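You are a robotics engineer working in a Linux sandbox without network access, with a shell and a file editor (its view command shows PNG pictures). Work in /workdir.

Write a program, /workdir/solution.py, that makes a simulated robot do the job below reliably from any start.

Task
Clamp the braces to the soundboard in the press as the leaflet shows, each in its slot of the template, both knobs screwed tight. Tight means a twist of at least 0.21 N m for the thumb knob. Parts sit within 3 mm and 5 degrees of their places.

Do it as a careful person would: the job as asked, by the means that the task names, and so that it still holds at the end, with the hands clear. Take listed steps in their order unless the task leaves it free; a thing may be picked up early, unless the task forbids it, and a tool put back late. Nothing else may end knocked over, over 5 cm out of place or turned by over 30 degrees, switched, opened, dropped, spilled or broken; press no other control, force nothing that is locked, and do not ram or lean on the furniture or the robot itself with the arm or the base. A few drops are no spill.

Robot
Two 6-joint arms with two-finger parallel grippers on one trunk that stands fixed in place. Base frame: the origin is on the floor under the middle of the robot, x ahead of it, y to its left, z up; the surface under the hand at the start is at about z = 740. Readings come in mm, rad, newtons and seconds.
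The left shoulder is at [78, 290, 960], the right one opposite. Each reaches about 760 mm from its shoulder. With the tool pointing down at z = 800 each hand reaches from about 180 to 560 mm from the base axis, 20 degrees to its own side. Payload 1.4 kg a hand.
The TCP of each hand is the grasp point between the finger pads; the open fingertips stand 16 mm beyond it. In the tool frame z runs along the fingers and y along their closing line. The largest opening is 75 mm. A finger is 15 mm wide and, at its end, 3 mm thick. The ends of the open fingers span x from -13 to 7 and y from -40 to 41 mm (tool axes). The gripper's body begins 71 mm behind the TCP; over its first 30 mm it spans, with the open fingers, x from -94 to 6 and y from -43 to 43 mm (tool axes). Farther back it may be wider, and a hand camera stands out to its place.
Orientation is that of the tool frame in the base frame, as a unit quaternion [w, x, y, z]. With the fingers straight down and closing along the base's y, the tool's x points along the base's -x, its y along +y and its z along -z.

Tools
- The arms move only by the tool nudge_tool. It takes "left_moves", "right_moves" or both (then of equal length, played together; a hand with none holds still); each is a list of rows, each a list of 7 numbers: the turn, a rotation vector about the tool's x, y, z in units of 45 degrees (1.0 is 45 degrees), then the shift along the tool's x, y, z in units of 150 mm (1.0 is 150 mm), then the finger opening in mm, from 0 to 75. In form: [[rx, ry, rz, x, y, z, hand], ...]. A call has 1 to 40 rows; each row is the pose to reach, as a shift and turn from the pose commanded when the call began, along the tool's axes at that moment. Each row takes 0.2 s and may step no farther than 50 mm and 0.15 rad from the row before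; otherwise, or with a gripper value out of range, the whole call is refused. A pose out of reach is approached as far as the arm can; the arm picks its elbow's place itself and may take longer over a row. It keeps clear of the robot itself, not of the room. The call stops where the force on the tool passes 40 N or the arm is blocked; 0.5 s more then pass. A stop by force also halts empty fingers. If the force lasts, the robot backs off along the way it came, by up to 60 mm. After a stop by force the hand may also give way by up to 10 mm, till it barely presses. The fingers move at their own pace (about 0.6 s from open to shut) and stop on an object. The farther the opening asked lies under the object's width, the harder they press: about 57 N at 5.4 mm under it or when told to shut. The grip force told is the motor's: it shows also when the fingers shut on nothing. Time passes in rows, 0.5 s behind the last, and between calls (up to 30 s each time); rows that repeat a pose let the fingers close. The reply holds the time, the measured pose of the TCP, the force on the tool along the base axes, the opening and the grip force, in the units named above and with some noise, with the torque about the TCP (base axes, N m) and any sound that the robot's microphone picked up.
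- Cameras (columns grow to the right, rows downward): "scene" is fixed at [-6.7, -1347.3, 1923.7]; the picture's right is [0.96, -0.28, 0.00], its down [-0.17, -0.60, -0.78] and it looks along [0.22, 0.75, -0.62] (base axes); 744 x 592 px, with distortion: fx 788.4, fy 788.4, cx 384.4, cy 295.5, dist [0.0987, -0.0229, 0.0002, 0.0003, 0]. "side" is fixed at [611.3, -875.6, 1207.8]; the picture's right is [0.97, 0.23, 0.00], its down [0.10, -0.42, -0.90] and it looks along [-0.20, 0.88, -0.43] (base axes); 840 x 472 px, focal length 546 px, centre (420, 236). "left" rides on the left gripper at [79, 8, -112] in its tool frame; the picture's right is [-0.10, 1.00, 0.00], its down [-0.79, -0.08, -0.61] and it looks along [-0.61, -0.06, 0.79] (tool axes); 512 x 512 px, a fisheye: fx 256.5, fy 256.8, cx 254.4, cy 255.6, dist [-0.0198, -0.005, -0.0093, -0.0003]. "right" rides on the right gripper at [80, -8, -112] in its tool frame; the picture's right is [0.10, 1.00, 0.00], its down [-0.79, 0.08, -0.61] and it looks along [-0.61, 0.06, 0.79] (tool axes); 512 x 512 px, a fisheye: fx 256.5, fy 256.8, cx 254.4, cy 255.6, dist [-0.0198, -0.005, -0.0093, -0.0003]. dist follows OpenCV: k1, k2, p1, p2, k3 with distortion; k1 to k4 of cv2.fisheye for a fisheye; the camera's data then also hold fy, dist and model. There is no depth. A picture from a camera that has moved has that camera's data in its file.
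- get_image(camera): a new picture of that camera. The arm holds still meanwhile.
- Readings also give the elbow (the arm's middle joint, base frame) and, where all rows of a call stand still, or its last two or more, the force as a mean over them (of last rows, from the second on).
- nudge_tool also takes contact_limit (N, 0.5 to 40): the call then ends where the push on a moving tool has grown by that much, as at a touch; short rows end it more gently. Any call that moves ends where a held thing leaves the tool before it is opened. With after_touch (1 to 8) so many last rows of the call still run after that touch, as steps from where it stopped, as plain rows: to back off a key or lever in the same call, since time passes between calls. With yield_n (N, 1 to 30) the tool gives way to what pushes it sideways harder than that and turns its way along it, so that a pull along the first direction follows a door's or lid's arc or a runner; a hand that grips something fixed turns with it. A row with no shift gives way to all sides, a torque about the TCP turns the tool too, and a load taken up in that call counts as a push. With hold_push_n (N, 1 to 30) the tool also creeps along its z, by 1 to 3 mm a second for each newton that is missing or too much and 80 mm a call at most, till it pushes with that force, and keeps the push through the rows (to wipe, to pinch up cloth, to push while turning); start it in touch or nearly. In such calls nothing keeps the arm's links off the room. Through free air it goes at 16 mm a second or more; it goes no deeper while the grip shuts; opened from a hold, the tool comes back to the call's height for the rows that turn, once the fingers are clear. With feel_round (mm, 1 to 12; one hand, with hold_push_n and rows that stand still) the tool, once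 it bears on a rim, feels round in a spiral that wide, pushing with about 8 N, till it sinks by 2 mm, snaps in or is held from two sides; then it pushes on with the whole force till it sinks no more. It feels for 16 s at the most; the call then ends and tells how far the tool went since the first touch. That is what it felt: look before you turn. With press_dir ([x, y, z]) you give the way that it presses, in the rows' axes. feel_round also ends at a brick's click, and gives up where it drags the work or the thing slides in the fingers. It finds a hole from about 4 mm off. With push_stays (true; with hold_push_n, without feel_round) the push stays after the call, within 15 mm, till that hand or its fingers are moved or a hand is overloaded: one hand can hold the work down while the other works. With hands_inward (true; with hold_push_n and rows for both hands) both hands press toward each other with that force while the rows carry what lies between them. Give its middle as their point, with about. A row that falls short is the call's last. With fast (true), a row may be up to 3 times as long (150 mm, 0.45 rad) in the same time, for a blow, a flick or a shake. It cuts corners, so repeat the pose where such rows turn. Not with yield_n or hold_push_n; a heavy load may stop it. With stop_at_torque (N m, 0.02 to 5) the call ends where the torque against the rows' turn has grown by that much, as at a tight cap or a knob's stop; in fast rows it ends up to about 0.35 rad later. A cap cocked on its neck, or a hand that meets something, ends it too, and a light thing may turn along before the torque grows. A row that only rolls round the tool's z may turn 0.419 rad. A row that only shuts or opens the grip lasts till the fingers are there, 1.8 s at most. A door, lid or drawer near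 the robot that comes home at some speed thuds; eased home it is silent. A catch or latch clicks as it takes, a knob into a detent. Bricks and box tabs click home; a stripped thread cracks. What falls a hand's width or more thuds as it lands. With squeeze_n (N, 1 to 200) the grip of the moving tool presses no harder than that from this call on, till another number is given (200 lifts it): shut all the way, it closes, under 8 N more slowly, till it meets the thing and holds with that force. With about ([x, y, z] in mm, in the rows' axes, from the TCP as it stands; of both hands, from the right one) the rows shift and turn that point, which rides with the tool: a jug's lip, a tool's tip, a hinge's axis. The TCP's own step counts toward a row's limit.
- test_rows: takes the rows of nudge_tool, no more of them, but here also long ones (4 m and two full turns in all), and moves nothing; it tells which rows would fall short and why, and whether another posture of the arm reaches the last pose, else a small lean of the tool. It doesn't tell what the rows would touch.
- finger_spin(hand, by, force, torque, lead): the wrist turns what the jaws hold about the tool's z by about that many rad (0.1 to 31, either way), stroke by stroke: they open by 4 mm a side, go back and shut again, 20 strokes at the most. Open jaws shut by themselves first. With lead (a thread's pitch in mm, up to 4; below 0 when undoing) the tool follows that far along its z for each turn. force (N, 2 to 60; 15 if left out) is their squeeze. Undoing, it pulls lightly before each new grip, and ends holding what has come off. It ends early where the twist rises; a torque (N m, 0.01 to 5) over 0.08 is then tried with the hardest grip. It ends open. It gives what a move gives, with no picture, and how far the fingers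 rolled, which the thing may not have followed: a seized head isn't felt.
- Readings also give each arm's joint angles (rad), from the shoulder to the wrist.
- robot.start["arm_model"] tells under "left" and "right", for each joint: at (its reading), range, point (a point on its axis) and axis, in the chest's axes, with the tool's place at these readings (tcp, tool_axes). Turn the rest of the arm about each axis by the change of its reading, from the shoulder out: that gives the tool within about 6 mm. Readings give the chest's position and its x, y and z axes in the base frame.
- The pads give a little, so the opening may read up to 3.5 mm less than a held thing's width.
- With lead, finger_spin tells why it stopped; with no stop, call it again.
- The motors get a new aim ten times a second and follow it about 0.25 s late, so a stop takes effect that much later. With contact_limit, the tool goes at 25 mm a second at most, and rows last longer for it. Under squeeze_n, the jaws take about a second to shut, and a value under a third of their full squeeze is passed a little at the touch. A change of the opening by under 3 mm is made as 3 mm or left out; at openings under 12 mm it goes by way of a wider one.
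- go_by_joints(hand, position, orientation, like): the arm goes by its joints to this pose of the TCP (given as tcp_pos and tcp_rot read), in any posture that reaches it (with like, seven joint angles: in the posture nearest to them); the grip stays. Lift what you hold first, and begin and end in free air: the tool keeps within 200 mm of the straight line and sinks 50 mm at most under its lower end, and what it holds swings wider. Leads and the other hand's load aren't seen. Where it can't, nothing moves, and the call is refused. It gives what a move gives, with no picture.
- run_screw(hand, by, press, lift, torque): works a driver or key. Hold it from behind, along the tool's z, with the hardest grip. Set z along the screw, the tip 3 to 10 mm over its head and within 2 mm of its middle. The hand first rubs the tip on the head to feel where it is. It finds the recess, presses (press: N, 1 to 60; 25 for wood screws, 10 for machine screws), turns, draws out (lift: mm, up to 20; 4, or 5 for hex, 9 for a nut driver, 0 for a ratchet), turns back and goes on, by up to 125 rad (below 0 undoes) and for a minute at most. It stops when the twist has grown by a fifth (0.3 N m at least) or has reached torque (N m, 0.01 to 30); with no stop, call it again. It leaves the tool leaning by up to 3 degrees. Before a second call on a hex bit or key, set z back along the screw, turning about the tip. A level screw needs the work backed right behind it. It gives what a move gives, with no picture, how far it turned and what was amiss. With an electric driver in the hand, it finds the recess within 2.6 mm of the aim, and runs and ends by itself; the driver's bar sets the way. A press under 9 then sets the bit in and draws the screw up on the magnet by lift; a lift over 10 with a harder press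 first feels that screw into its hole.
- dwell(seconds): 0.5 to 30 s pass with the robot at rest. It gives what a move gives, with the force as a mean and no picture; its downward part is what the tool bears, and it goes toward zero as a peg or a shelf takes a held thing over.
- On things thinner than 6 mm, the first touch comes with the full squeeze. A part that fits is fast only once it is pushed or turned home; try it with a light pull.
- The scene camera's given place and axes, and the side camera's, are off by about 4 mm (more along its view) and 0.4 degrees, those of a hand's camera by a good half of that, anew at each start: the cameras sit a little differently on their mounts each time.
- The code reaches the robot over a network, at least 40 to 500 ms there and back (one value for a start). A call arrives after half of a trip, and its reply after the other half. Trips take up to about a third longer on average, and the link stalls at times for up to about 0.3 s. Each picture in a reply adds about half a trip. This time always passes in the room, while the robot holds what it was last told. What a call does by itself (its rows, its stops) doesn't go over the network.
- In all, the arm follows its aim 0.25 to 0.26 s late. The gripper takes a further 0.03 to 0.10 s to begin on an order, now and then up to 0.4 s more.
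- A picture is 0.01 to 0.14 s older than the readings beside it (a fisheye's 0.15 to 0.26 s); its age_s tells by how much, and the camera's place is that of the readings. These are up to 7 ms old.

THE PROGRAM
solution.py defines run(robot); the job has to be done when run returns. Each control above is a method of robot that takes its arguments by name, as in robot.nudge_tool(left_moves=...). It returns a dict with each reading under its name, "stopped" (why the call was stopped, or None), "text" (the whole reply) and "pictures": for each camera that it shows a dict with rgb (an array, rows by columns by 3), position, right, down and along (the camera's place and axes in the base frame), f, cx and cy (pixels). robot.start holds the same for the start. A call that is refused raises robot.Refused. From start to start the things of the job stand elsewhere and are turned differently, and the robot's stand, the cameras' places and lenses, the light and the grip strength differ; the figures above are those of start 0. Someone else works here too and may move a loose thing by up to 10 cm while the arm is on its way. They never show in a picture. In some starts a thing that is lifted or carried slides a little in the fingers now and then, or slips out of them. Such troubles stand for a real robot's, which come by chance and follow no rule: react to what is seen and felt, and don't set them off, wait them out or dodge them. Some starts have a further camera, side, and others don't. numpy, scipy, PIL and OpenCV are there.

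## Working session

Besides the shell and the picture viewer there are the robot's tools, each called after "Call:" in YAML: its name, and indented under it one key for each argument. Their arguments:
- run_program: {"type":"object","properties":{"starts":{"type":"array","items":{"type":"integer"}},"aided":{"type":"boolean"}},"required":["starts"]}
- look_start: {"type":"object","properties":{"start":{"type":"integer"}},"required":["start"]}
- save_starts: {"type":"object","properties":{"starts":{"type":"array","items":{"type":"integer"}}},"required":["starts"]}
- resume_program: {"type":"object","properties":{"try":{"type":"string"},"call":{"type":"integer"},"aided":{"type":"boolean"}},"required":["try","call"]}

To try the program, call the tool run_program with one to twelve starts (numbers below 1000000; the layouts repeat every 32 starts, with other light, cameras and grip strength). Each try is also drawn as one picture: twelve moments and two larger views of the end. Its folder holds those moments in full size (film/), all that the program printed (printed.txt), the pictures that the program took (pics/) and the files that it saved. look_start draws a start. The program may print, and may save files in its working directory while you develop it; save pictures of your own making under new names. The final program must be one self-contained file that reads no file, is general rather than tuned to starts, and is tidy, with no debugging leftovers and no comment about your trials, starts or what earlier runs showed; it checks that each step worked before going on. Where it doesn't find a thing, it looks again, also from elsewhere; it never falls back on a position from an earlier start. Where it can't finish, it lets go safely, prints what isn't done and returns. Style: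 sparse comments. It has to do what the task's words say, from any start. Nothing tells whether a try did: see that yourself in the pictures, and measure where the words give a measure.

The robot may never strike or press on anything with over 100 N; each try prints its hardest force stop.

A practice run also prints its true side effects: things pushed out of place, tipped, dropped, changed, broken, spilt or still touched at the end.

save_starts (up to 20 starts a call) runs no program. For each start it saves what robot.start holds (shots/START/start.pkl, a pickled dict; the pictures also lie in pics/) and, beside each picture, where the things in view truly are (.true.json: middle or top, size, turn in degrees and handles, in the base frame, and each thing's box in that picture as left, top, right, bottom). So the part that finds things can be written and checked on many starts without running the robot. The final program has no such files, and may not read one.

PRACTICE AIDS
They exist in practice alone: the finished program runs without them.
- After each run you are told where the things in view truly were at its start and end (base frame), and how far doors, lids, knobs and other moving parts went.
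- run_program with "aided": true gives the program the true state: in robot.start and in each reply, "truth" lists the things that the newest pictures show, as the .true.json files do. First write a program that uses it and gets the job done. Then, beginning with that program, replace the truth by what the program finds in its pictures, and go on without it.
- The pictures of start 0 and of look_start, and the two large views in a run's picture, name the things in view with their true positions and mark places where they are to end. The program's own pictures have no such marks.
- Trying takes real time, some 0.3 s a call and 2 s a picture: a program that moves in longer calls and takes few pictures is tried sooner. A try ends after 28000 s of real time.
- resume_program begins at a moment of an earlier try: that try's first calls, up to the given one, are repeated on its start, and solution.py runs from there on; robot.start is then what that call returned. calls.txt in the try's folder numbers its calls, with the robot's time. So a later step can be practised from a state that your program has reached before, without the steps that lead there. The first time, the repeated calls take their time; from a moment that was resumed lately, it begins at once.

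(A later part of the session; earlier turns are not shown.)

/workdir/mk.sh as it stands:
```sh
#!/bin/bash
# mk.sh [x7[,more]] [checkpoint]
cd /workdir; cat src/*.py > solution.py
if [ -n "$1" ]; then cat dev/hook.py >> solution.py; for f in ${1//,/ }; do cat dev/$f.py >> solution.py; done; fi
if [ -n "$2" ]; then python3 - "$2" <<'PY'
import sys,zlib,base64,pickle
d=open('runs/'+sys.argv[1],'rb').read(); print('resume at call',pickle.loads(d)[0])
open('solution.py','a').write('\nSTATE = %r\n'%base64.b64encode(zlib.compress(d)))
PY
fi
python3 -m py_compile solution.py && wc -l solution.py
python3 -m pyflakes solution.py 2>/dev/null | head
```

```bash
cd /workdir; ls runs | tail -15; grep -E "TRY|Error" runs/051_*/log.txt | head -80
```

```text
049_start236
049_start238
050_start10
050_start12
050_start2
050_start25
050_start3
050_start30
050_start6
050_start9
051_start35
051_start38
051_start44
051_start57
051_start62
runs/051_start35/log.txt:[190s c91 p33] TRY cro16 kind (32, 0) tilt 30 r 481 err [-1.   2.   0.4] OK width 7.8 then top 9 lay True off [ 2. -9.] 1
runs/051_start35/log.txt:[228s c111 p37] TRY cro9 kind (0, 20) tilt 48 r 493 err [ 0.4 -0.5 -0.9] OK width 14.8 then top 9 lay False off [-3.  0.] 18
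runs/051_start35/log.txt:[259s c128 p41] TRY cro9 kind (0, 35) tilt 48 r 450 err [-1.3 -0.5  1.4] FAIL the cross brace slipped out of the finge [(9, array([-4., -4.]))]
runs/051_start35/log.txt:[306s c150 p45] TRY fan16 kind (24, 0) tilt 30 r 614 err [1.  0.4 1.2] OK width 5.9 then top 7 lay True off [-2. -7.] 0
runs/051_start35/log.txt:[340s c167 p49] TRY cro9 kind (0, 58) tilt 48 r 453 err [-1.7 -1.3 -0.1] FAIL the cross brace slipped out of the finge [(9, array([-5.,  1.]))]
runs/051_start35/log.txt:[378s c186 p53] TRY cro9 kind (0, 35) tilt 48 r 457 err [-1.9 -0.3 -1.1] OK width 14.8 then top 9 lay False off [-1.  2.] -35
runs/051_start35/log.txt:[404s c200 p57] TRY cro9 kind (0, 48) tilt 48 r 447 err [-1.9  0.7  0.7] FAIL the cross brace slipped out of the finge [(9, array([-6.,  1.]))]
runs/051_start35/log.txt:[437s c216 p61] TRY fan7 kind (0, 58) tilt 48 r 549 err [ 0.9 -1.7  0.1] FAIL the fan brace slipped out of the fingers [(7, array([-3.,  2.]))]
runs/051_start35/log.txt:[468s c231 p65] TRY cro9 kind (0, 58) tilt 48 r 450 err [ 1.1 -0.7  0. ] FAIL the cross brace slipped out of the finge [(9, array([-7., -3.]))]
runs/051_start35/log.txt:[500s c248 p69] TRY cro9 kind (0, 48) tilt 48 r 456 err [-0.2 -0.7 -0.9] FAIL the cross brace slipped out of the finge [(9, array([-5.,  2.]))]
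runs/051_start38/log.txt:[153s c89 p33] TRY cro16 kind (32, 0) tilt 30 r 232 err [-0.5 -0.8 -0.1] OK width 7.8 then top 9 lay True off [ 1. -7.] -0
runs/051_start38/log.txt:[177s c104 p37] TRY cro9 kind (0, 35) tilt 48 r 404 err [1.1 0.8 0.8] FAIL the cross brace slipped out of the finge [(9, array([-4.,  2.]))]
runs/051_start38/log.txt:[203s c120 p41] TRY cro9 kind (0, 48) tilt 48 r 408 err [-0.3  1.7 -0.8] FAIL the cross brace slipped out of the finge [(9, array([-1.,  0.]))]
runs/051_start38/log.txt:[247s c146 p45] TRY fan16 kind (24, 0) tilt 30 r 378 err [-0.7  0.8 -2.1] OK width 5.9 then top 16 lay True off [-1. -0.] 3
runs/051_start38/log.txt:[277s c164 p49] TRY cro9 kind (0, 20) tilt 48 r 408 err [-1.4  0.8 -0.4] OK width 14.8 then top 9 lay False off [-7.  0.] 20
runs/051_start38/log.txt:[302s c180 p53] TRY cro9 kind (0, 48) tilt 48 r 393 err [ 0.9  0.6 -0.8] FAIL the cross brace slipped out of the finge [(9, array([-4.,  8.]))]
runs/051_start38/log.txt:[334s c198 p57] TRY cro16 kind (24, 0) tilt 30 r 458 err [ 0.  -1.3  1.7] OK width 7.8 then top 16 lay False off [-1. -0.] 0
runs/051_start38/log.txt:[375s c221 p61] TRY fan16 kind (24, 0) tilt 30 r 513 err [-1.8 -1.  -0.9] OK width 5.7 then top 16 lay True off [0. 2.] 1
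runs/051_start38/log.txt:[409s c241 p65] TRY cro16 kind (32, 0) tilt 30 r 416 err [ 1.1 -0.8  0.7] OK width 7.8 then top 16 lay True off [-3.  0.] -0
runs/051_start38/log.txt:[442s c261 p69] TRY cro9 kind (0, 20) tilt 48 r 402 err [ 1.4 -0.7  0. ] OK width 14.8 then top 9 lay False off [-6. -2.] 20
runs/051_start44/log.txt:[160s c92 p33] TRY cro16 kind (24, 0) tilt 40 r 673 err [-0.   2.2  0.4] OK width 7.8 then top 9 lay True off [3. 7.] -10
runs/051_start44/log.txt:[192s c112 p37] TRY cro9 kind (0, 48) tilt 48 r 582 err [ 0.3  0.9 -1.8] OK width 14.8 then top 9 lay False off [-3. -2.] 48
runs/051_start44/log.txt:[221s c130 p41] TRY cro9 kind (0, 20) tilt 48 r 589 err [0.7 1.2 0.1] OK width 15.0 then top 9 lay False off [-5.  0.] 20
runs/051_start44/log.txt:[248s c147 p45] TRY fan16 kind (0, 0) tilt 10 r 435 err [-0.9 -1.8 -1.1] OK width 6.0 then top 16 lay True off [ 2. -2.] -0
runs/051_start44/log.txt:[274s c163 p49] TRY cro9 kind (0, 58) tilt 48 r 590 err [2.9 0.2 1. ] FAIL the cross brace slipped out of the finge [(9, array([-11.,   5.]))]
runs/051_start44/log.txt:[307s c185 p53] TRY cro9 kind (0, 35) tilt 48 r 597 err [-0.5  0.6  0.1] OK width 14.8 then top 9 lay False off [-6. -3.] 36
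runs/051_start44/log.txt:[339s c205 p57] TRY cro9 kind (0, 48) tilt 48 r 591 err [-2.   0.7 -0.6] OK width 15.0 then top 9 lay False off [-8.  5.] -46
runs/051_start44/log.txt:[383s c232 p61] TRY fan16 kind (24, 0) tilt 30 r 422 err [ 0.7  1.2 -1.8] OK width 6.0 then top 16 lay True off [-1. -2.] 0
runs/051_start44/log.txt:[396s c241 p64] TRY cro9 kind (0, 35) tilt 48 r 580 err [ 0.9 -1.1  0.2] FAIL the cross brace is not where it was [(9, array([ 1., -1.]))]
runs/051_start44/log.txt:[432s c264 p68] TRY cro9 kind (0, 35) tilt 48 r 580 err [-0.8 -0.1 -1. ] OK width 15.0 then top 9 lay False off [4. 4.] 35
runs/051_start57/log.txt:[143s c78 p32] TRY cro16 kind (32, 0) tilt 30 r 667 err [ 0.6 -0.3 -0.5] FAIL the cross brace is not where it was []
runs/051_start57/log.txt:[145s c80 p33] TRY none
runs/051_start57/log.txt:[148s c82 p34] TRY none
runs/051_start57/log.txt:[186s c102 p38] TRY fan16 kind (40, 0) tilt 30 r 501 err [ 1.6  0.  -0. ] OK width 5.9 then top 7 lay True off [-4.  8.] -1
runs/051_start57/log.txt:[189s c104 p39] TRY none
runs/051_start57/log.txt:[191s c106 p40] TRY none
runs/051_start57/log.txt:[193s c108 p41] TRY none
runs/051_start57/log.txt:[222s c124 p45] TRY fan7 kind (0, 48) tilt 48 r 449 err [-0.6 -0.8  1.2] FAIL the fan brace slipped out of the fingers [(7, array([-3., -1.]))]
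runs/051_start57/log.txt:[225s c126 p46] TRY none
runs/051_start57/log.txt:[227s c128 p47] TRY none
runs/051_start62/log.txt:[155s c93 p34] TRY cro16 kind (32, 0) tilt 48 r 702 err [-1.5  0.8 -0.3] OK width 7.8 then top 16 lay True off [2. 1.] 1
runs/051_start62/log.txt:[183s c111 p38] TRY cro16 kind (0, 0) tilt 35 r 600 err [ 0.2  0.4 -0.7] OK width 7.8 then top 16 lay True off [ 2. -3.] 0
runs/051_start62/log.txt:[226s c138 p42] TRY cro16 kind (24, 0) tilt 40 r 599 err [-0.8 -0.7 -0.6] OK width 7.8 then top 16 lay False off [2. 3.] -1
runs/051_start62/log.txt:[266s c160 p46] TRY fan16 kind (32, 0) tilt 30 r 317 err [-0.6 -1.  -0.5] OK width 5.9 then top 7 lay True off [-2.  9.] -0
runs/051_start62/log.txt:[304s c181 p50] TRY cro16 kind (24, 0) tilt 40 r 600 err [0.2 1.2 0.6] OK width 7.8 then top 16 lay True off [-5.  3.] -1
runs/051_start62/log.txt:[348s c205 p54] TRY cro16 kind (0, 0) tilt 35 r 605 err [0.1 0.  1.2] OK width 7.8 then top 9 lay True off [3. 8.] -0
runs/051_start62/log.txt:[379s c226 p58] TRY cro9 kind (0, 20) tilt 48 r 599 err [0.6 0.3 0.7] OK width 14.8 then top 9 lay False off [-9.  7.] -21
runs/051_start62/log.txt:[407s c245 p62] TRY fan7 kind (0, 35) tilt 48 r 492 err [-0.5 -0.9 -0.8] FAIL the fan brace slipped out of the fingers [(7, array([-2., -7.]))]
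runs/051_start62/log.txt:[441s c267 p66] TRY cro9 kind (0, 35) tilt 48 r 639 err [-0.  -0.7  0.5] OK width 14.8 then top 9 lay False off [-9.  6.] -35
runs/051_start62/log.txt:[466s c283 p70] TRY cro9 kind (0, 58) tilt 48 r 615 err [ 0.  -0.7 -1.3] FAIL the cross brace slipped out of the finge [(9, array([-1., -4.]))]
```

```bash
cd /workdir; wc -l src/*; cat src/g_plan.py
```

```text
   194 src/a_geom.py
   200 src/b_vision.py
   163 src/c_shapes.py
   255 src/d_arm.py
   185 src/e_find.py
   194 src/f_bench.py
   178 src/g_plan.py
   323 src/h_hands.py
   346 src/i_job.py
  2038 total


# Grasps

class Grasp:
    """A tool pose G in a thing's frame, with the fingertips over a point and down to the height low.

    The hand comes in at A, which leans about the thing's length where the arm would not reach otherwise.
    The fingers open to span + slack, and may shut to as much as span + play.
    """

    def __init__(self, point, low, heading, tilt, span, slack, cost=0.0, lean=0.0, play=3.0):
        R = pointing(heading, tilt * DEG)
        p = np.array([*point, 0.0]) - R @ [2, 0, 14]
        p[2] = low - min((R @ [x, 0, 16])[2] for x in (-3, 7))
        self.G, self.span, self.opening, self.tilt, self.play = pose(R, p), span, min(75.0, span + slack), tilt, play
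        self.A = shift(z=low) @ pose(rx(lean * DEG)) @ shift(z=-low) @ self.G
        self.low, self.proud, self.sink = low, max(0.0, .8 - low), 2.5 * (abs(lean) > 20)
        self.cost = cost + (tilt / (38 if tilt > 0 else 18)) ** 2 + (lean / 12) ** 2


def pinches(point, closing, span, low, slack, cost=0.0, tilts=range(-20, 51, 5), **options):
    return [Grasp(point, low, closing + way * 90 * DEG, tilt, span, slack, cost, **options) for way in (1, -1) for tilt in tilts]


def board_grasps(low):
    """From the sound hole to the outline, where the two edges are near enough to parallel."""
    centre, grasps = SOUND_HOLE.mean(0), []
    out = resample(guitar(), .5)[0] - centre
    for angle, cost in ((20, .3), (30, .2), (40, 0), (50, .3), (100, .1), (105, .1)):
        far = np.linalg.norm(out[np.abs(np.arctan2(out[:, 1], out[:, 0]) - angle * DEG).argmin()])
        for a in (angle * DEG, -angle * DEG):
            grasps += pinches(centre + rz(a)[:2, 0] * (far + 22.9) / 2, a, far - 22.9, low, 9, cost + 9 * (low > 0), range(-20, 51 - 15 * (low > 0), 5))
    return grasps


def template_grasps():
    grasps = pinches((49, 0), 0, 67.6, .8, 7, .3) + pinches((19.4, 0), 0, 8.4, .8, 7, .8)
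    for side in (1, -1):
        grasps += pinches((46, side * 41.5), 90 * DEG, 37, .8, 14, .5)
        grasps += [g for x, cost in ((-25, .3), (-45, .7), (-62, 1.4)) for g in pinches((x, side * 32.7), 90 * DEG, 55.8, -2, 7, cost)]
    return grasps


def far_grasps(length, width, height):
    """Rough grasps that only serve to bring a wooden part nearer."""
    grasps, tilts = [], (0, 15, 30, 40, 48, 52)
    for x, lean in itertools.product((0, length / 2 - 8, 8 - length / 2), range(-40, 41, 8)):
        s, c = np.sin(abs(lean) * DEG), np.cos(lean * DEG)
        low = max(height / 6, 1 + (width / 2 + 10) * s)
        if (height - low) * c - width / 2 * s > 2.4:  # the upper finger gets past the top
            grasps += pinches((x, 0), 90 * DEG, width, low, 14, 2 + (x / 50) ** 2, tilts, lean=lean)
    for skew, way in itertools.product((20, 35, 48, 58) * (height < width), (1, -1)):  # a lying brace wedges between skew fingers
        grasps += pinches((0, 0), (90 + way * skew) * DEG, width, 1.5, 14 + skew, 2 + (skew / 18) ** 2, tilts[2:], play=3 + .7 * skew)
    for way, low, skew, tilt in itertools.product((1, -1), (4, 7), (0, 12, -12), range(46, 55, 2)):
        if length + abs(skew) < 70 and low < height / 2:
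            grasps.append(Grasp((0, way * (3 - width / 2 + abs(skew) / 4)), low, (way * 90 + skew) * DEG, tilt, length + abs(skew) / 10, 14, 2 + low / 4))
    return grasps


def wood_grasps(shape):
    """The grasps that are fit for the work, and those that will do for moving the part."""
    length, width = np.ptp(shape.outline, axis=0).tolist()
    xs, short, thin, lying = np.linspace(-1, 1, 5) * (length / 2 - 14), length < 70, width < 8, shape.top < 10
    low, rough = 1.5 if lying else 8.5, far_grasps(length, width, shape.top)
    sides = [g for x in xs for g in pinches((x, 0), 90 * DEG, width, low, 14, (x / 30) ** 2)]
    ends = pinches((0, 0), 0, length, low, 14, .2 if length < 50 else .6) * short
    if lying:
        offered = [Grasp((way * (length / 2 - 7), 0), low, (1 - way) * 90 * DEG, tilt, width, 14) for way in (1, -1) for tilt in range(0, 21, 5)]
        return offered, sides + ends + rough
    for grasp in sides + ends:
        grasp.cost += (grasp.tilt / (30 if grasp.span < 8 else 42)) ** 4
    return [g for g in sides if g.tilt <= 40 or not thin] + ends, rough


def stray_grasps(length):
    """Wide pinches for a brace that lies anyhow, as deep as its surroundings allow."""
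    grasps = pinches((0, 0), 0, length, 1.5, 14, 4.0, play=10) * (length < 70)
    for x, low, slack, lean in itertools.product((0, -.25, .25, -.42, .42), (1.5, -6, -13), (16, 24, 32), (0, -20, 20)):
        cost = 12 * x * x + (low + 13) / 12 + (40 / slack) ** 2
        grasps += pinches((x * length, 0), 90 * DEG, 8, low, slack, cost, (-15, 0, 15, 30, 45), lean=lean, play=10)
    return grasps


BOARD.grasps, BOARD.rough, TEMPLATE.grasps = board_grasps(-6.5), board_grasps(.5), template_grasps()
CAUL.grasps = [g for x in (-70, -45, -20, 0, 20, 45, 70) for g in pinches((x, 0), 90 * DEG, 22, 14, 20, (x / 35) ** 2)]
KNOB.grasps = [g for a in range(0, 180, 15) for g in pinches((0, 0), a * DEG, 30, 6, 18)]
KNOB.rough = [g for a in range(0, 180, 10) for g in pinches((0, 0), a * DEG, 30, 8, 18, 2, (52, 54))]
for wood in [*UPRIGHT.values(), *LYING.values()]:
    wood.grasps, wood.rough = wood_grasps(wood)


def strain(model, T):
    """How awkward tool poses (any leading axes) are for an arm; infinite where it cannot take them."""
    q, spare = joints(model.hand, inv(model.base()) @ T)
    q = q - model.terms(np.array([0, .9, 1.0, .8, 1.57, 0])) @ model.par[6:-6]
    room = np.delete(np.minimum(q - Q_MIN, Q_MAX - q), 2, -1).min(-1) / DEG
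    cost = (38 / (np.maximum(spare, 0) + 10)) ** 2 + (7 / (np.maximum(room, 0) + 2)) ** 2
    return np.where((spare > 3) & (room > 2) & (q[..., 2] < 2.8), cost, np.inf)


def hand_clear(T, opening, boxes, camera_gap=12):
    parts = (np.vstack(finger_lumps(opening)), .4), (np.vstack(BODY), 6), (CAMERA, camera_gap)
    return all(clearance(apply(T, points), boxes) > gap for points, gap in parts)


class Move:
    """One hand takes a thing by a grasp and puts it down at a pose."""

    def __init__(self, cost, hand, grasp, to):
        self.cost, self.hand, self.grasp, self.to = cost, hand, grasp, to


def efforts(models, grasps, poses, rise=25.0, taking=False):
    """The strain of coming down by rise, by arm, pose of the thing and grasp."""
    T = np.array(poses)[:, None] @ np.array([g.A if taking else g.G for g in grasps]).reshape(-1, 4, 4)
    return np.array([np.maximum(strain(model, T), strain(model, shift(z=rise) @ T)) for model in models])


def takeable(models, grasps, X, boxes):
    """Those of the grasps that an arm can take at X, and the strain for each arm."""
    strains = efforts(models, grasps, [X], taking=True)
    keep = [k for k, g in enumerate(grasps) if np.isfinite(strains[..., k]).any() and hand_clear(X @ g.A, g.opening, boxes, 5)]
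    return [grasps[k] for k in keep], strains[..., keep]


def placing(models, grasps, taking, targets, boxes, rise=25.0, care=.5):
    """The easiest move to one of the targets, given the strain of taking the thing by each grasp; None if there is none."""
    costs = care * (efforts(models, grasps, targets, rise) + [g.cost for g in grasps]) + .5 * taking
    for index in np.argsort(costs, axis=None)[:600]:
        m, t, g = np.unravel_index(index, costs.shape)
        grasp = grasps[g]
        if np.isfinite(costs[m, t, g]) and hand_clear(shift(z=grasp.proud) @ targets[t] @ grasp.G, min(grasp.opening, grasp.span + 7), boxes):
            return Move(costs[m, t, g], models[m].hand, grasp, targets[t])
    return None


def best_move(models, grasps, X, targets, boxes, rise=25.0, care=.5):
    return placing(models, *takeable(models, grasps, X, boxes), targets, boxes, rise, care)


def best_detour(models, shape, X, spots, targets, boxes, rise):
    """The first of two moves that lead to a target by way of one of the spots, with the cost of both."""
    early, taking = takeable(models, shape.grasps + shape.rough, X, boxes)
    first = .5 * ([g.cost for g in early] + taking + efforts(models, early, spots)).min((0, 2), initial=np.inf)
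    ending = [g.cost for g in shape.grasps] + efforts(models, shape.grasps, targets, rise).min(1, keepdims=True)
    second = (ending + .5 * efforts(models, shape.grasps, spots)).min((0, 2), initial=50)
    moves = []
    for s in np.argsort(first + second)[:300]:
        there = len(moves) < 10 and placing(models, early, taking, [spots[s]], boxes)
        if there:
            on = best_move(models, shape.grasps, spots[s], targets, boxes, rise, 1.0)
            there.cost += on.cost if on else 50
            moves.append(there)
    return min(moves, key=lambda m: m.cost, default=None)


def drawn(press, hand, distance):
    """Where the press stands once the stud on this hand's side has come that much nearer."""
    pivot = min(apply(press, HOLES), key=lambda stud: SIDE[hand] * stud[1])
    return flat(*pivot, SIDE[hand] * distance / (2 * STUD)) @ shift(*-pivot) @ press


def best_sweep(models, seat, boxes):
    """The hand, the grasp and the two end headings of the handiest stroke that turns a knob on this seat."""
    options = []
    for model, tilt in itertools.product(models, range(10, 51, 5)):
        grasp = Grasp((0, 0), 4.5, 0, tilt, 30, 14)
        headings = bearing(model.hand, seat) + np.arange(-90, 91, 10) * DEG
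        T = np.array([flat(*seat, heading) @ grasp.G for heading in headings])
        costs = np.maximum(strain(model, T), strain(model, shift(z=20) @ T))
        costs[[not (np.isfinite(c) and hand_clear(shift(z=-2) @ t, grasp.opening, boxes)) for c, t in zip(costs, T)]] = np.inf
        for a, b in itertools.combinations(range(len(headings)), 2):
            options.append((costs[a:b + 1].max() / 2 + 30 / (b - a) + (tilt / 38) ** 2, model.hand, grasp, headings[b], headings[a]))
    cost, *sweep = min(options, key=lambda o: o[0])
    if not np.isfinite(cost):
        raise Trouble('the knob cannot be reached')
    return sweep
```

```bash
cd /workdir; ./mk.sh x7; python3 -m pyflakes solution.py | head; tail -5 solution.py
```

```text
2283 solution.py
traced(Hands, 'track_press', lambda self, r, n, arm: say('press', self.press.X[:2, 3], round(yaw_of(self.press.X) / DEG, 1), [round(f['share'], 2) for f in REC['pics'][-1]['fits']], truth_of('orange')))
traced(Hands, 'draw_press', lambda self, r, n, d: say('drew', d, n))

traced(Bench, 'resting', lambda self, r, n, pic, patch: r[1] > 18 and r[2] > 5 and say('   patch', r[0][:3, 3].round(), round(yaw_of(r[0]) / DEG), round(r[1]), round(r[2]), 'far', round(np.linalg.norm(pic.T[:3, 3] - r[0][:3, 3]))))
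traced(Hands, 'seize', lambda self, r, n, arm, thing, grasp: grasp.play > 3 and say('   SEIZE', r, round(arm.width, 1), 'tip', apply(arm.tool(), (2, 0, 14)).round(), 'low', grasp.low, 'tilt', grasp.tilt, 'open', grasp.opening, truth_of(thing.shape.name)))
python3.13: No module named pyflakes
```

Call:
run_program:
  starts: [271,272,275,277,278,279,282,283,284,285,286,287]

```text
start 271: the program ran to its end; ended at 1464 s after 758 calls; force stops 0; side effects: none; picture: runs/052_start271/film.png
truly, at the start (base frame, mm): spruce soundboard middle [406.0, 269.0, 765.0], turned -179.0 degrees; orange template middle [335.0, -294.0, 767.0], turned -166.0 degrees; cross brace middle [265.0, -499.0, 748.0], turned -48.0 degrees; cross brace middle [379.0, -508.0, 748.0], turned 105.0 degrees; tail block middle [618.0, -201.0, 748.0], turned -107.0 degrees; fan brace middle [499.0, -316.0, 748.0], turned -40.0 degrees; fan brace middle [585.0, -460.0, 748.0], turned -109.0 degrees; fan brace middle [443.0, -509.0, 748.0], turned -40.0 degrees; clear caul middle [312.0, -23.0, 757.0], turned -89.0 degrees; thumb knob middle [401.0, 438.0, 748.0], turned 38.0 degrees; thumb knob middle [507.0, 391.0, 748.0], turned 86.0 degrees; soundboard rest middle [391.0, 269.0, 752.0], turned -89.0 degrees; press base middle [485.0, -10.0, 774.0], turned -90.0 degrees; brace holder middle [404.0, -402.0, 743.0], turned -90.0 degrees; template rest middle [320.0, -297.0, 752.0], turned -76.0 degrees
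truly, at the end (base frame, mm): spruce soundboard middle [485.0, -10.0, 765.0], turned -90.0 degrees; orange template middle [485.0, -10.0, 770.0], turned -90.0 degrees; cross brace middle [485.0, 0.0, 774.0], turned 0.0 degrees; cross brace middle [485.0, 78.0, 774.0], turned 180.0 degrees; tail block middle [483.0, -110.0, 774.0], turned -1.0 degrees; fan brace middle [518.0, -55.0, 774.0], turned -84.0 degrees; fan brace middle [451.0, -55.0, 774.0], turned -97.0 degrees; fan brace middle [484.0, -56.0, 774.0], turned 90.0 degrees; clear caul middle [484.0, -10.0, 799.0], turned -90.0 degrees; thumb knob middle [485.0, 121.0, 801.0], turned -8.0 degrees; thumb knob middle [484.0, -141.0, 801.0], turned 16.0 degrees; brace holder middle [404.0, -402.0, 743.0], turned -90.0 degrees; template rest middle [320.0, -297.0, 752.0], turned -76.0 degrees; soundboard rest middle [391.0, 269.0, 752.0], turned -89.0 degrees
left: [] real 1100

start 272: the program ran to its end; ended at 1614 s after 836 calls; force stops 0; side effects: none; picture: runs/052_start272/film.png
truly, at the start (base frame, mm): spruce soundboard middle [522.0, 282.0, 765.0], turned 174.0 degrees; orange template middle [440.0, -278.0, 767.0], turned 177.0 degrees; cross brace middle [459.0, -562.0, 748.0], turned 20.0 degrees; cross brace middle [515.0, -216.0, 748.0], turned 179.0 degrees; tail block middle [646.0, -497.0, 748.0], turned 115.0 degrees; fan brace middle [456.0, -495.0, 748.0], turned -173.0 degrees; fan brace middle [749.0, -224.0, 748.0], turned 61.0 degrees; fan brace middle [368.0, -482.0, 748.0], turned 51.0 degrees; clear caul middle [337.0, -6.0, 757.0], turned -91.0 degrees; thumb knob middle [542.0, 431.0, 748.0], turned 0.0 degrees; thumb knob middle [384.0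, 475.0, 748.0], turned 61.0 degrees; brace holder middle [454.0, -402.0, 743.0], turned -90.0 degrees; template rest middle [425.0, -277.0, 752.0], turned -93.0 degrees; soundboard rest middle [507.0, 283.0, 752.0], turned -96.0 degrees
truly, at the end (base frame, mm): spruce soundboard middle [534.0, -10.0, 765.0], turned -90.0 degrees; orange template middle [535.0, -10.0, 770.0], turned -90.0 degrees; cross brace middle [534.0, 0.0, 774.0], turned 0.0 degrees; cross brace middle [534.0, 78.0, 774.0], turned 0.0 degrees; tail block middle [534.0, -109.0, 774.0], turned 180.0 degrees; fan brace middle [535.0, -54.0, 774.0], turned -90.0 degrees; fan brace middle [500.0, -54.0, 774.0], turned 83.0 degrees; fan brace middle [568.0, -55.0, 774.0], turned 97.0 degrees; clear caul middle [535.0, -10.0, 799.0], turned -90.0 degrees; thumb knob middle [535.0, -141.0, 801.0], turned -76.0 degrees; thumb knob middle [535.0, 121.0, 801.0], turned 2.0 degrees; brace holder middle [454.0, -402.0, 743.0], turned -90.0 degrees; template rest middle [425.0, -277.0, 752.0], turned -93.0 degrees; soundboard rest middle [507.0, 283.0, 752.0], turned -96.0 degrees
left: [] real 1182

start 275: the program ran to its end; ended at 1469 s after 776 calls; force stops 0; side effects: none; picture: runs/052_start275/film.png
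truly, at the start (base frame, mm): spruce soundboard middle [418.0, 219.0, 765.0], turned 179.0 degrees; orange template middle [449.0, -311.0, 767.0], turned 179.0 degrees; cross brace middle [414.0, -568.0, 748.0], turned 97.0 degrees; cross brace middle [332.0, -526.0, 748.0], turned -155.0 degrees; tail block middle [593.0, -280.0, 748.0], turned -98.0 degrees; fan brace middle [578.0, -555.0, 748.0], turned -46.0 degrees; fan brace middle [499.0, -582.0, 748.0], turned -86.0 degrees; fan brace middle [612.0, -375.0, 748.0], turned 169.0 degrees; clear caul middle [341.0, -57.0, 757.0], turned -92.0 degrees; thumb knob middle [356.0, 142.0, 748.0], turned 128.0 degrees; thumb knob middle [410.0, 408.0, 748.0], turned -104.0 degrees; soundboard rest middle [403.0, 219.0, 752.0], turned -91.0 degrees; brace holder middle [454.0, -452.0, 743.0], turned -90.0 degrees; press base middle [535.0, -60.0, 774.0], turned -90.0 degrees; template rest middle [434.0, -311.0, 752.0], turned -91.0 degrees
truly, at the end (base frame, mm): spruce soundboard middle [534.0, -59.0, 765.0], turned -90.0 degrees; orange template middle [535.0, -61.0, 770.0], turned -90.0 degrees; cross brace middle [534.0, -50.0, 774.0], turned 180.0 degrees; cross brace middle [534.0, 28.0, 774.0], turned 180.0 degrees; tail block middle [533.0, -161.0, 774.0], turned 0.0 degrees; fan brace middle [501.0, -105.0, 774.0], turned 83.0 degrees; fan brace middle [568.0, -105.0, 774.0], turned -83.0 degrees; fan brace middle [534.0, -106.0, 774.0], turned -90.0 degrees; clear caul middle [534.0, -60.0, 799.0], turned -90.0 degrees; thumb knob middle [534.0, 71.0, 801.0], turned 104.0 degrees; thumb knob middle [535.0, -191.0, 801.0], turned 135.0 degrees; brace holder middle [454.0, -452.0, 743.0], turned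 -90.0 degrees; template rest middle [434.0, -311.0, 752.0], turned -91.0 degrees; soundboard rest middle [403.0, 219.0, 752.0], turned -91.0 degrees
left: [] real 1166

start 277: the program ran to its end; ended at 1447 s after 783 calls; force stops 0; side effects: none; picture: runs/052_start277/film.png
truly, at the start (base frame, mm): spruce soundboard middle [413.0, 305.0, 765.0], turned -180.0 degrees; orange template middle [410.0, -269.0, 767.0], turned 180.0 degrees; cross brace middle [338.0, -410.0, 752.0], turned 0.0 degrees; cross brace middle [304.0, -543.0, 748.0], turned -62.0 degrees; tail block middle [369.0, -515.0, 748.0], turned -11.0 degrees; fan brace middle [590.0, -246.0, 748.0], turned -17.0 degrees; fan brace middle [245.0, -291.0, 748.0], turned -51.0 degrees; fan brace middle [406.0, -365.0, 748.0], turned 171.0 degrees; clear caul middle [293.0, -13.0, 757.0], turned -92.0 degrees; thumb knob middle [550.0, 221.0, 748.0], turned -140.0 degrees; thumb knob middle [451.0, 442.0, 748.0], turned 15.0 degrees; template rest middle [395.0, -268.0, 752.0], turned -90.0 degrees; press base middle [485.0, -10.0, 774.0], turned -90.0 degrees; soundboard rest middle [398.0, 305.0, 752.0], turned -90.0 degrees; brace holder middle [432.0, -431.0, 743.0], turned -90.0 degrees
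truly, at the end (base frame, mm): spruce soundboard middle [484.0, -10.0, 765.0], turned -90.0 degrees; orange template middle [485.0, -10.0, 770.0], turned -90.0 degrees; cross brace middle [485.0, 0.0, 774.0], turned 0.0 degrees; cross brace middle [485.0, 78.0, 774.0], turned 0.0 degrees; tail block middle [483.0, -110.0, 774.0], turned 0.0 degrees; fan brace middle [450.0, -55.0, 774.0], turned 83.0 degrees; fan brace middle [484.0, -55.0, 774.0], turned -90.0 degrees; fan brace middle [518.0, -55.0, 774.0], turned -84.0 degrees; clear caul middle [484.0, -10.0, 799.0], turned -90.0 degrees; thumb knob middle [484.0, -141.0, 801.0], turned 159.0 degrees; thumb knob middle [485.0, 121.0, 801.0], turned -69.0 degrees; brace holder middle [432.0, -431.0, 743.0], turned -90.0 degrees; soundboard rest middle [398.0, 305.0, 752.0], turned -89.0 degrees; template rest middle [395.0, -268.0, 752.0], turned -90.0 degrees
left: [] real 1135

start 278: the program ran to its end; ended at 1536 s after 765 calls; force stops 0; side effects: none; picture: runs/052_start278/film.png
truly, at the start (base frame, mm): spruce soundboard middle [469.0, 363.0, 765.0], turned -177.0 degrees; orange template middle [469.0, -213.0, 767.0], turned 180.0 degrees; cross brace middle [360.0, -331.0, 752.0], turned 0.0 degrees; cross brace middle [310.0, -481.0, 748.0], turned -128.0 degrees; tail block middle [286.0, -163.0, 748.0], turned -173.0 degrees; fan brace middle [478.0, -298.0, 748.0], turned -170.0 degrees; fan brace middle [483.0, -463.0, 748.0], turned 29.0 degrees; fan brace middle [705.0, -389.0, 748.0], turned 52.0 degrees; clear caul middle [367.0, 46.0, 757.0], turned -88.0 degrees; thumb knob middle [391.0, 519.0, 748.0], turned -140.0 degrees; thumb knob middle [701.0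, 283.0, 748.0], turned -120.0 degrees; press base middle [535.0, 40.0, 774.0], turned -90.0 degrees; brace holder middle [454.0, -352.0, 743.0], turned -90.0 degrees; soundboard rest middle [454.0, 362.0, 752.0], turned -87.0 degrees; template rest middle [454.0, -213.0, 752.0], turned -90.0 degrees
truly, at the end (base frame, mm): spruce soundboard middle [535.0, 39.0, 765.0], turned -90.0 degrees; orange template middle [535.0, 40.0, 770.0], turned -90.0 degrees; cross brace middle [535.0, 51.0, 774.0], turned 0.0 degrees; cross brace middle [535.0, 128.0, 774.0], turned 0.0 degrees; tail block middle [533.0, -59.0, 774.0], turned 180.0 degrees; fan brace middle [534.0, -4.0, 774.0], turned -91.0 degrees; fan brace middle [568.0, -4.0, 774.0], turned 97.0 degrees; fan brace middle [500.0, -4.0, 774.0], turned 82.0 degrees; clear caul middle [535.0, 39.0, 799.0], turned -90.0 degrees; thumb knob middle [535.0, 171.0, 801.0], turned 146.0 degrees; thumb knob middle [534.0, -91.0, 801.0], turned 170.0 degrees; soundboard rest middle [454.0, 362.0, 752.0], turned -87.0 degrees; brace holder middle [454.0, -352.0, 743.0], turned -90.0 degrees; template rest middle [454.0, -213.0, 752.0], turned -90.0 degrees
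left: [] real 1132

start 279: the program ran to its end; ended at 1436 s after 765 calls; force stops 0; side effects: none; picture: runs/052_start279/film.png
truly, at the start (base frame, mm): spruce soundboard middle [380.0, 308.0, 765.0], turned 178.0 degrees; orange template middle [419.0, -212.0, 767.0], turned -179.0 degrees; cross brace middle [504.0, -458.0, 748.0], turned -83.0 degrees; cross brace middle [588.0, -469.0, 748.0], turned 40.0 degrees; tail block middle [350.0, -301.0, 748.0], turned 6.0 degrees; fan brace middle [417.0, -331.0, 752.0], turned 0.0 degrees; fan brace middle [352.0, -459.0, 748.0], turned -107.0 degrees; fan brace middle [575.0, -331.0, 748.0], turned 119.0 degrees; clear caul middle [313.0, 28.0, 757.0], turned -89.0 degrees; thumb knob middle [335.0, 475.0, 748.0], turned 36.0 degrees; thumb knob middle [440.0, 480.0, 748.0], turned 124.0 degrees; template rest middle [404.0, -212.0, 752.0], turned -89.0 degrees; brace holder middle [404.0, -352.0, 743.0], turned -90.0 degrees; press base middle [485.0, 40.0, 774.0], turned -90.0 degrees; soundboard rest middle [365.0, 309.0, 752.0], turned -92.0 degrees
truly, at the end (base frame, mm): spruce soundboard middle [484.0, 40.0, 765.0], turned -90.0 degrees; orange template middle [485.0, 40.0, 770.0], turned -90.0 degrees; cross brace middle [485.0, 129.0, 774.0], turned 180.0 degrees; cross brace middle [484.0, 51.0, 774.0], turned 0.0 degrees; tail block middle [484.0, -59.0, 774.0], turned 0.0 degrees; fan brace middle [483.0, -4.0, 774.0], turned 90.0 degrees; fan brace middle [518.0, -4.0, 774.0], turned -83.0 degrees; fan brace middle [450.0, -4.0, 774.0], turned -97.0 degrees; clear caul middle [484.0, 39.0, 799.0], turned -90.0 degrees; thumb knob middle [485.0, 171.0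, 801.0], turned -59.0 degrees; thumb knob middle [484.0, -91.0, 801.0], turned 18.0 degrees; brace holder middle [404.0, -352.0, 743.0], turned -90.0 degrees; soundboard rest middle [366.0, 308.0, 752.0], turned -91.0 degrees; template rest middle [404.0, -212.0, 752.0], turned -89.0 degrees
left: [] real 1112

start 282: the program ran to its end; ended at 1456 s after 798 calls; force stops 0; side effects: none; picture: runs/052_start282/film.png
truly, at the start (base frame, mm): spruce soundboard middle [362.0, 170.0, 765.0], turned 175.0 degrees; orange template middle [410.0, -369.0, 767.0], turned 180.0 degrees; cross brace middle [290.0, -454.0, 748.0], turned 179.0 degrees; cross brace middle [420.0, -610.0, 748.0], turned 163.0 degrees; tail block middle [254.0, -603.0, 748.0], turned 48.0 degrees; fan brace middle [344.0, -603.0, 748.0], turned 82.0 degrees; fan brace middle [639.0, -536.0, 748.0], turned -29.0 degrees; fan brace middle [667.0, -442.0, 748.0], turned -149.0 degrees; clear caul middle [283.0, -126.0, 757.0], turned -89.0 degrees; thumb knob middle [414.0, 264.0, 748.0], turned -117.0 degrees; thumb knob middle [402.0, 324.0, 748.0], turned -150.0 degrees; template rest middle [395.0, -368.0, 752.0], turned -90.0 degrees; brace holder middle [404.0, -502.0, 743.0], turned -90.0 degrees; soundboard rest middle [347.0, 171.0, 752.0], turned -95.0 degrees; press base middle [485.0, -110.0, 774.0], turned -90.0 degrees
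truly, at the end (base frame, mm): spruce soundboard middle [485.0, -110.0, 765.0], turned -90.0 degrees; orange template middle [486.0, -110.0, 770.0], turned -90.0 degrees; cross brace middle [484.0, -100.0, 774.0], turned 180.0 degrees; cross brace middle [485.0, -22.0, 774.0], turned -180.0 degrees; tail block middle [486.0, -210.0, 774.0], turned -180.0 degrees; fan brace middle [519.0, -155.0, 774.0], turned 97.0 degrees; fan brace middle [485.0, -155.0, 774.0], turned 90.0 degrees; fan brace middle [451.0, -155.0, 774.0], turned -97.0 degrees; clear caul middle [485.0, -111.0, 799.0], turned -90.0 degrees; thumb knob middle [485.0, -241.0, 801.0], turned 171.0 degrees; thumb knob middle [485.0, 21.0, 801.0], turned 160.0 degrees; brace holder middle [404.0, -502.0, 743.0], turned -90.0 degrees; template rest middle [395.0, -368.0, 752.0], turned -90.0 degrees; soundboard rest middle [348.0, 171.0, 752.0], turned -95.0 degrees
left: [] real 1110

start 283: the program ran to its end; ended at 1625 s after 892 calls; force stops 0; side effects: none; picture: runs/052_start283/film.png
truly, at the start (base frame, mm): spruce soundboard middle [419.0, 333.0, 765.0], turned -178.0 degrees; orange template middle [437.0, -217.0, 767.0], turned 179.0 degrees; cross brace middle [364.0, -512.0, 748.0], turned -161.0 degrees; cross brace middle [476.0, -303.0, 748.0], turned -2.0 degrees; tail block middle [676.0, -286.0, 748.0], turned 167.0 degrees; fan brace middle [286.0, -175.0, 748.0], turned 33.0 degrees; fan brace middle [464.0, -440.0, 748.0], turned -144.0 degrees; fan brace middle [310.0, -267.0, 748.0], turned 95.0 degrees; clear caul middle [300.0, 27.0, 757.0], turned -93.0 degrees; thumb knob middle [511.0, 444.0, 748.0], turned -76.0 degrees; thumb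 knob middle [439.0, 486.0, 748.0], turned -94.0 degrees; template rest middle [422.0, -216.0, 752.0], turned -91.0 degrees; brace holder middle [404.0, -352.0, 743.0], turned -90.0 degrees; press base middle [485.0, 40.0, 774.0], turned -90.0 degrees; soundboard rest middle [404.0, 333.0, 752.0], turned -88.0 degrees
truly, at the end (base frame, mm): spruce soundboard middle [484.0, 40.0, 765.0], turned -90.0 degrees; orange template middle [484.0, 40.0, 770.0], turned -90.0 degrees; cross brace middle [483.0, 50.0, 774.0], turned 179.0 degrees; cross brace middle [484.0, 127.0, 774.0], turned 180.0 degrees; tail block middle [483.0, -60.0, 774.0], turned 180.0 degrees; fan brace middle [448.0, -5.0, 774.0], turned 83.0 degrees; fan brace middle [516.0, -5.0, 774.0], turned -83.0 degrees; fan brace middle [482.0, -6.0, 774.0], turned 90.0 degrees; clear caul middle [483.0, 40.0, 799.0], turned -90.0 degrees; thumb knob middle [482.0, -91.0, 801.0], turned -159.0 degrees; thumb knob middle [484.0, 170.0, 801.0], turned -152.0 degrees; brace holder middle [404.0, -352.0, 743.0], turned -90.0 degrees; soundboard rest middle [404.0, 333.0, 752.0], turned -87.0 degrees; template rest middle [422.0, -216.0, 752.0], turned -91.0 degrees
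left: [] real 1331

start 284: the program ran to its end; ended at 1437 s after 748 calls; force stops 0; side effects: none; picture: runs/052_start284/film.png
truly, at the start (base frame, mm): spruce soundboard middle [432.0, 231.0, 765.0], turned 178.0 degrees; orange template middle [410.0, -319.0, 767.0], turned 180.0 degrees; cross brace middle [334.0, -587.0, 748.0], turned 111.0 degrees; cross brace middle [227.0, -542.0, 748.0], turned -100.0 degrees; tail block middle [542.0, -355.0, 748.0], turned -150.0 degrees; fan brace middle [438.0, -390.0, 748.0], turned 178.0 degrees; fan brace middle [589.0, -532.0, 748.0], turned 71.0 degrees; fan brace middle [471.0, -579.0, 748.0], turned -19.0 degrees; clear caul middle [317.0, -80.0, 757.0], turned -91.0 degrees; thumb knob middle [310.0, 381.0, 748.0], turned -27.0 degrees; thumb knob middle [487.0, 408.0, 748.0], turned -46.0 degrees; brace holder middle [404.0, -452.0, 743.0], turned -90.0 degrees; press base middle [485.0, -60.0, 774.0], turned -90.0 degrees; soundboard rest middle [417.0, 232.0, 752.0], turned -92.0 degrees; template rest middle [395.0, -318.0, 752.0], turned -90.0 degrees
truly, at the end (base frame, mm): spruce soundboard middle [485.0, -60.0, 765.0], turned -90.0 degrees; orange template middle [485.0, -60.0, 770.0], turned -90.0 degrees; cross brace middle [485.0, -50.0, 774.0], turned 180.0 degrees; cross brace middle [484.0, 28.0, 774.0], turned 0.0 degrees; tail block middle [484.0, -159.0, 774.0], turned -180.0 degrees; fan brace middle [518.0, -105.0, 774.0], turned 97.0 degrees; fan brace middle [450.0, -104.0, 774.0], turned 82.0 degrees; fan brace middle [484.0, -105.0, 774.0], turned 90.0 degrees; clear caul middle [484.0, -60.0, 799.0], turned -90.0 degrees; thumb knob middle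 [485.0, 71.0, 801.0], turned -123.0 degrees; thumb knob middle [484.0, -191.0, 801.0], turned -95.0 degrees; brace holder middle [404.0, -452.0, 743.0], turned -90.0 degrees; template rest middle [395.0, -318.0, 752.0], turned -90.0 degrees; soundboard rest middle [417.0, 232.0, 752.0], turned -92.0 degrees
left: [] real 1120

start 285: the program ran to its end; ended at 1726 s after 824 calls; force stops 0; side effects: none; picture: runs/052_start285/film.png
truly, at the start (base frame, mm): spruce soundboard middle [402.0, 378.0, 765.0], turned 177.0 degrees; orange template middle [458.0, -165.0, 767.0], turned 179.0 degrees; cross brace middle [663.0, -366.0, 748.0], turned -118.0 degrees; cross brace middle [674.0, -265.0, 748.0], turned 130.0 degrees; tail block middle [531.0, -323.0, 752.0], turned -4.0 degrees; fan brace middle [445.0, -275.0, 752.0], turned -4.0 degrees; fan brace middle [295.0, -123.0, 748.0], turned 26.0 degrees; fan brace middle [443.0, -385.0, 748.0], turned 141.0 degrees; clear caul middle [352.0, 99.0, 757.0], turned -93.0 degrees; thumb knob middle [422.0, 576.0, 748.0], turned -137.0 degrees; thumb knob middle [389.0, 464.0, 748.0], turned 145.0 degrees; press base middle [535.0, 90.0, 774.0], turned -90.0 degrees; brace holder middle [430.0, -295.0, 743.0], turned -94.0 degrees; soundboard rest middle [387.0, 379.0, 752.0], turned -93.0 degrees; template rest middle [443.0, -164.0, 752.0], turned -91.0 degrees
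truly, at the end (base frame, mm): spruce soundboard middle [535.0, 89.0, 765.0], turned -90.0 degrees; orange template middle [535.0, 90.0, 770.0], turned -90.0 degrees; cross brace middle [534.0, 100.0, 774.0], turned 180.0 degrees; cross brace middle [535.0, 178.0, 774.0], turned 180.0 degrees; tail block middle [534.0, -10.0, 774.0], turned 1.0 degrees; fan brace middle [500.0, 46.0, 774.0], turned -97.0 degrees; fan brace middle [568.0, 45.0, 774.0], turned 97.0 degrees; fan brace middle [535.0, 45.0, 774.0], turned -90.0 degrees; clear caul middle [535.0, 90.0, 799.0], turned 90.0 degrees; thumb knob middle [535.0, -41.0, 801.0], turned 134.0 degrees; thumb knob middle [535.0, 221.0, 801.0], turned 76.0 degrees; soundboard rest middle [387.0, 379.0, 752.0], turned -93.0 degrees; brace holder middle [430.0, -295.0, 743.0], turned -94.0 degrees; template rest middle [443.0, -164.0, 752.0], turned -91.0 degrees
left: [] real 1275

start 286: the program ran to its end; ended at 1262 s after 652 calls; force stops 0; side effects: none; picture: runs/052_start286/film.png
truly, at the start (base frame, mm): spruce soundboard middle [414.0, 291.0, 765.0], turned 178.0 degrees; orange template middle [477.0, -272.0, 767.0], turned -177.0 degrees; cross brace middle [746.0, -471.0, 748.0], turned 154.0 degrees; cross brace middle [547.0, -535.0, 748.0], turned 30.0 degrees; tail block middle [287.0, -292.0, 748.0], turned -31.0 degrees; fan brace middle [442.0, -529.0, 748.0], turned 73.0 degrees; fan brace middle [297.0, -518.0, 748.0], turned 82.0 degrees; fan brace middle [686.0, -346.0, 748.0], turned 123.0 degrees; clear caul middle [335.0, -12.0, 757.0], turned -91.0 degrees; thumb knob middle [620.0, 190.0, 748.0], turned -5.0 degrees; thumb knob middle [463.0,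 508.0, 748.0], turned 45.0 degrees; soundboard rest middle [399.0, 292.0, 752.0], turned -92.0 degrees; press base middle [535.0, -10.0, 774.0], turned -90.0 degrees; brace holder middle [454.0, -402.0, 743.0], turned -90.0 degrees; template rest middle [462.0, -273.0, 752.0], turned -87.0 degrees
truly, at the end (base frame, mm): spruce soundboard middle [535.0, -10.0, 765.0], turned -90.0 degrees; orange template middle [536.0, -10.0, 770.0], turned -90.0 degrees; cross brace middle [831.0, -465.0, 748.0], turned 154.0 degrees; cross brace middle [536.0, 79.0, 774.0], turned 0.0 degrees; tail block middle [287.0, -292.0, 748.0], turned -31.0 degrees; fan brace middle [442.0, -529.0, 748.0], turned 73.0 degrees; fan brace middle [297.0, -518.0, 748.0], turned 82.0 degrees; fan brace middle [686.0, -346.0, 748.0], turned 123.0 degrees; clear caul middle [335.0, -12.0, 757.0], turned -91.0 degrees; thumb knob middle [620.0, 190.0, 748.0], turned -5.0 degrees; thumb knob middle [463.0, 508.0, 748.0], turned 45.0 degrees; brace holder middle [454.0, -402.0, 743.0], turned -90.0 degrees; soundboard rest middle [399.0, 292.0, 752.0], turned -92.0 degrees; template rest middle [462.0, -273.0, 752.0], turned -87.0 degrees
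left: ['cross brace 2'] real 736

start 287: the program ran to its end; ended at 1499 s after 802 calls; force stops 0; side effects: none; picture: runs/052_start287/film.png
truly, at the start (base frame, mm): spruce soundboard middle [432.0, 383.0, 765.0], turned 172.0 degrees; orange template middle [460.0, -168.0, 767.0], turned -180.0 degrees; cross brace middle [695.0, -205.0, 748.0], turned -40.0 degrees; cross brace middle [306.0, -228.0, 748.0], turned -14.0 degrees; tail block middle [649.0, -371.0, 748.0], turned 106.0 degrees; fan brace middle [343.0, -408.0, 748.0], turned 68.0 degrees; fan brace middle [281.0, -161.0, 748.0], turned -79.0 degrees; fan brace middle [484.0, -411.0, 748.0], turned -28.0 degrees; clear caul middle [349.0, 81.0, 757.0], turned -89.0 degrees; thumb knob middle [670.0, 312.0, 748.0], turned -128.0 degrees; thumb knob middle [438.0, 565.0, 748.0], turned 73.0 degrees; brace holder middle [454.0, -302.0, 743.0], turned -90.0 degrees; soundboard rest middle [417.0, 385.0, 752.0], turned -98.0 degrees; template rest middle [445.0, -168.0, 752.0], turned -90.0 degrees
truly, at the end (base frame, mm): spruce soundboard middle [535.0, 90.0, 765.0], turned -90.0 degrees; orange template middle [535.0, 90.0, 770.0], turned -90.0 degrees; cross brace middle [535.0, 100.0, 774.0], turned 0.0 degrees; cross brace middle [535.0, 178.0, 774.0], turned 180.0 degrees; tail block middle [534.0, -10.0, 774.0], turned 180.0 degrees; fan brace middle [500.0, 46.0, 774.0], turned -97.0 degrees; fan brace middle [535.0, 46.0, 774.0], turned 90.0 degrees; fan brace middle [569.0, 45.0, 774.0], turned -83.0 degrees; clear caul middle [535.0, 91.0, 799.0], turned -90.0 degrees; thumb knob middle [535.0, -41.0, 801.0], turned 173.0 degrees; thumb knob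 middle [535.0, 221.0, 801.0], turned -1.0 degrees; soundboard rest middle [418.0, 385.0, 752.0], turned -98.0 degrees; brace holder middle [454.0, -302.0, 743.0], turned -90.0 degrees; template rest middle [445.0, -168.0, 752.0], turned -90.0 degrees
left: [] real 1153
```

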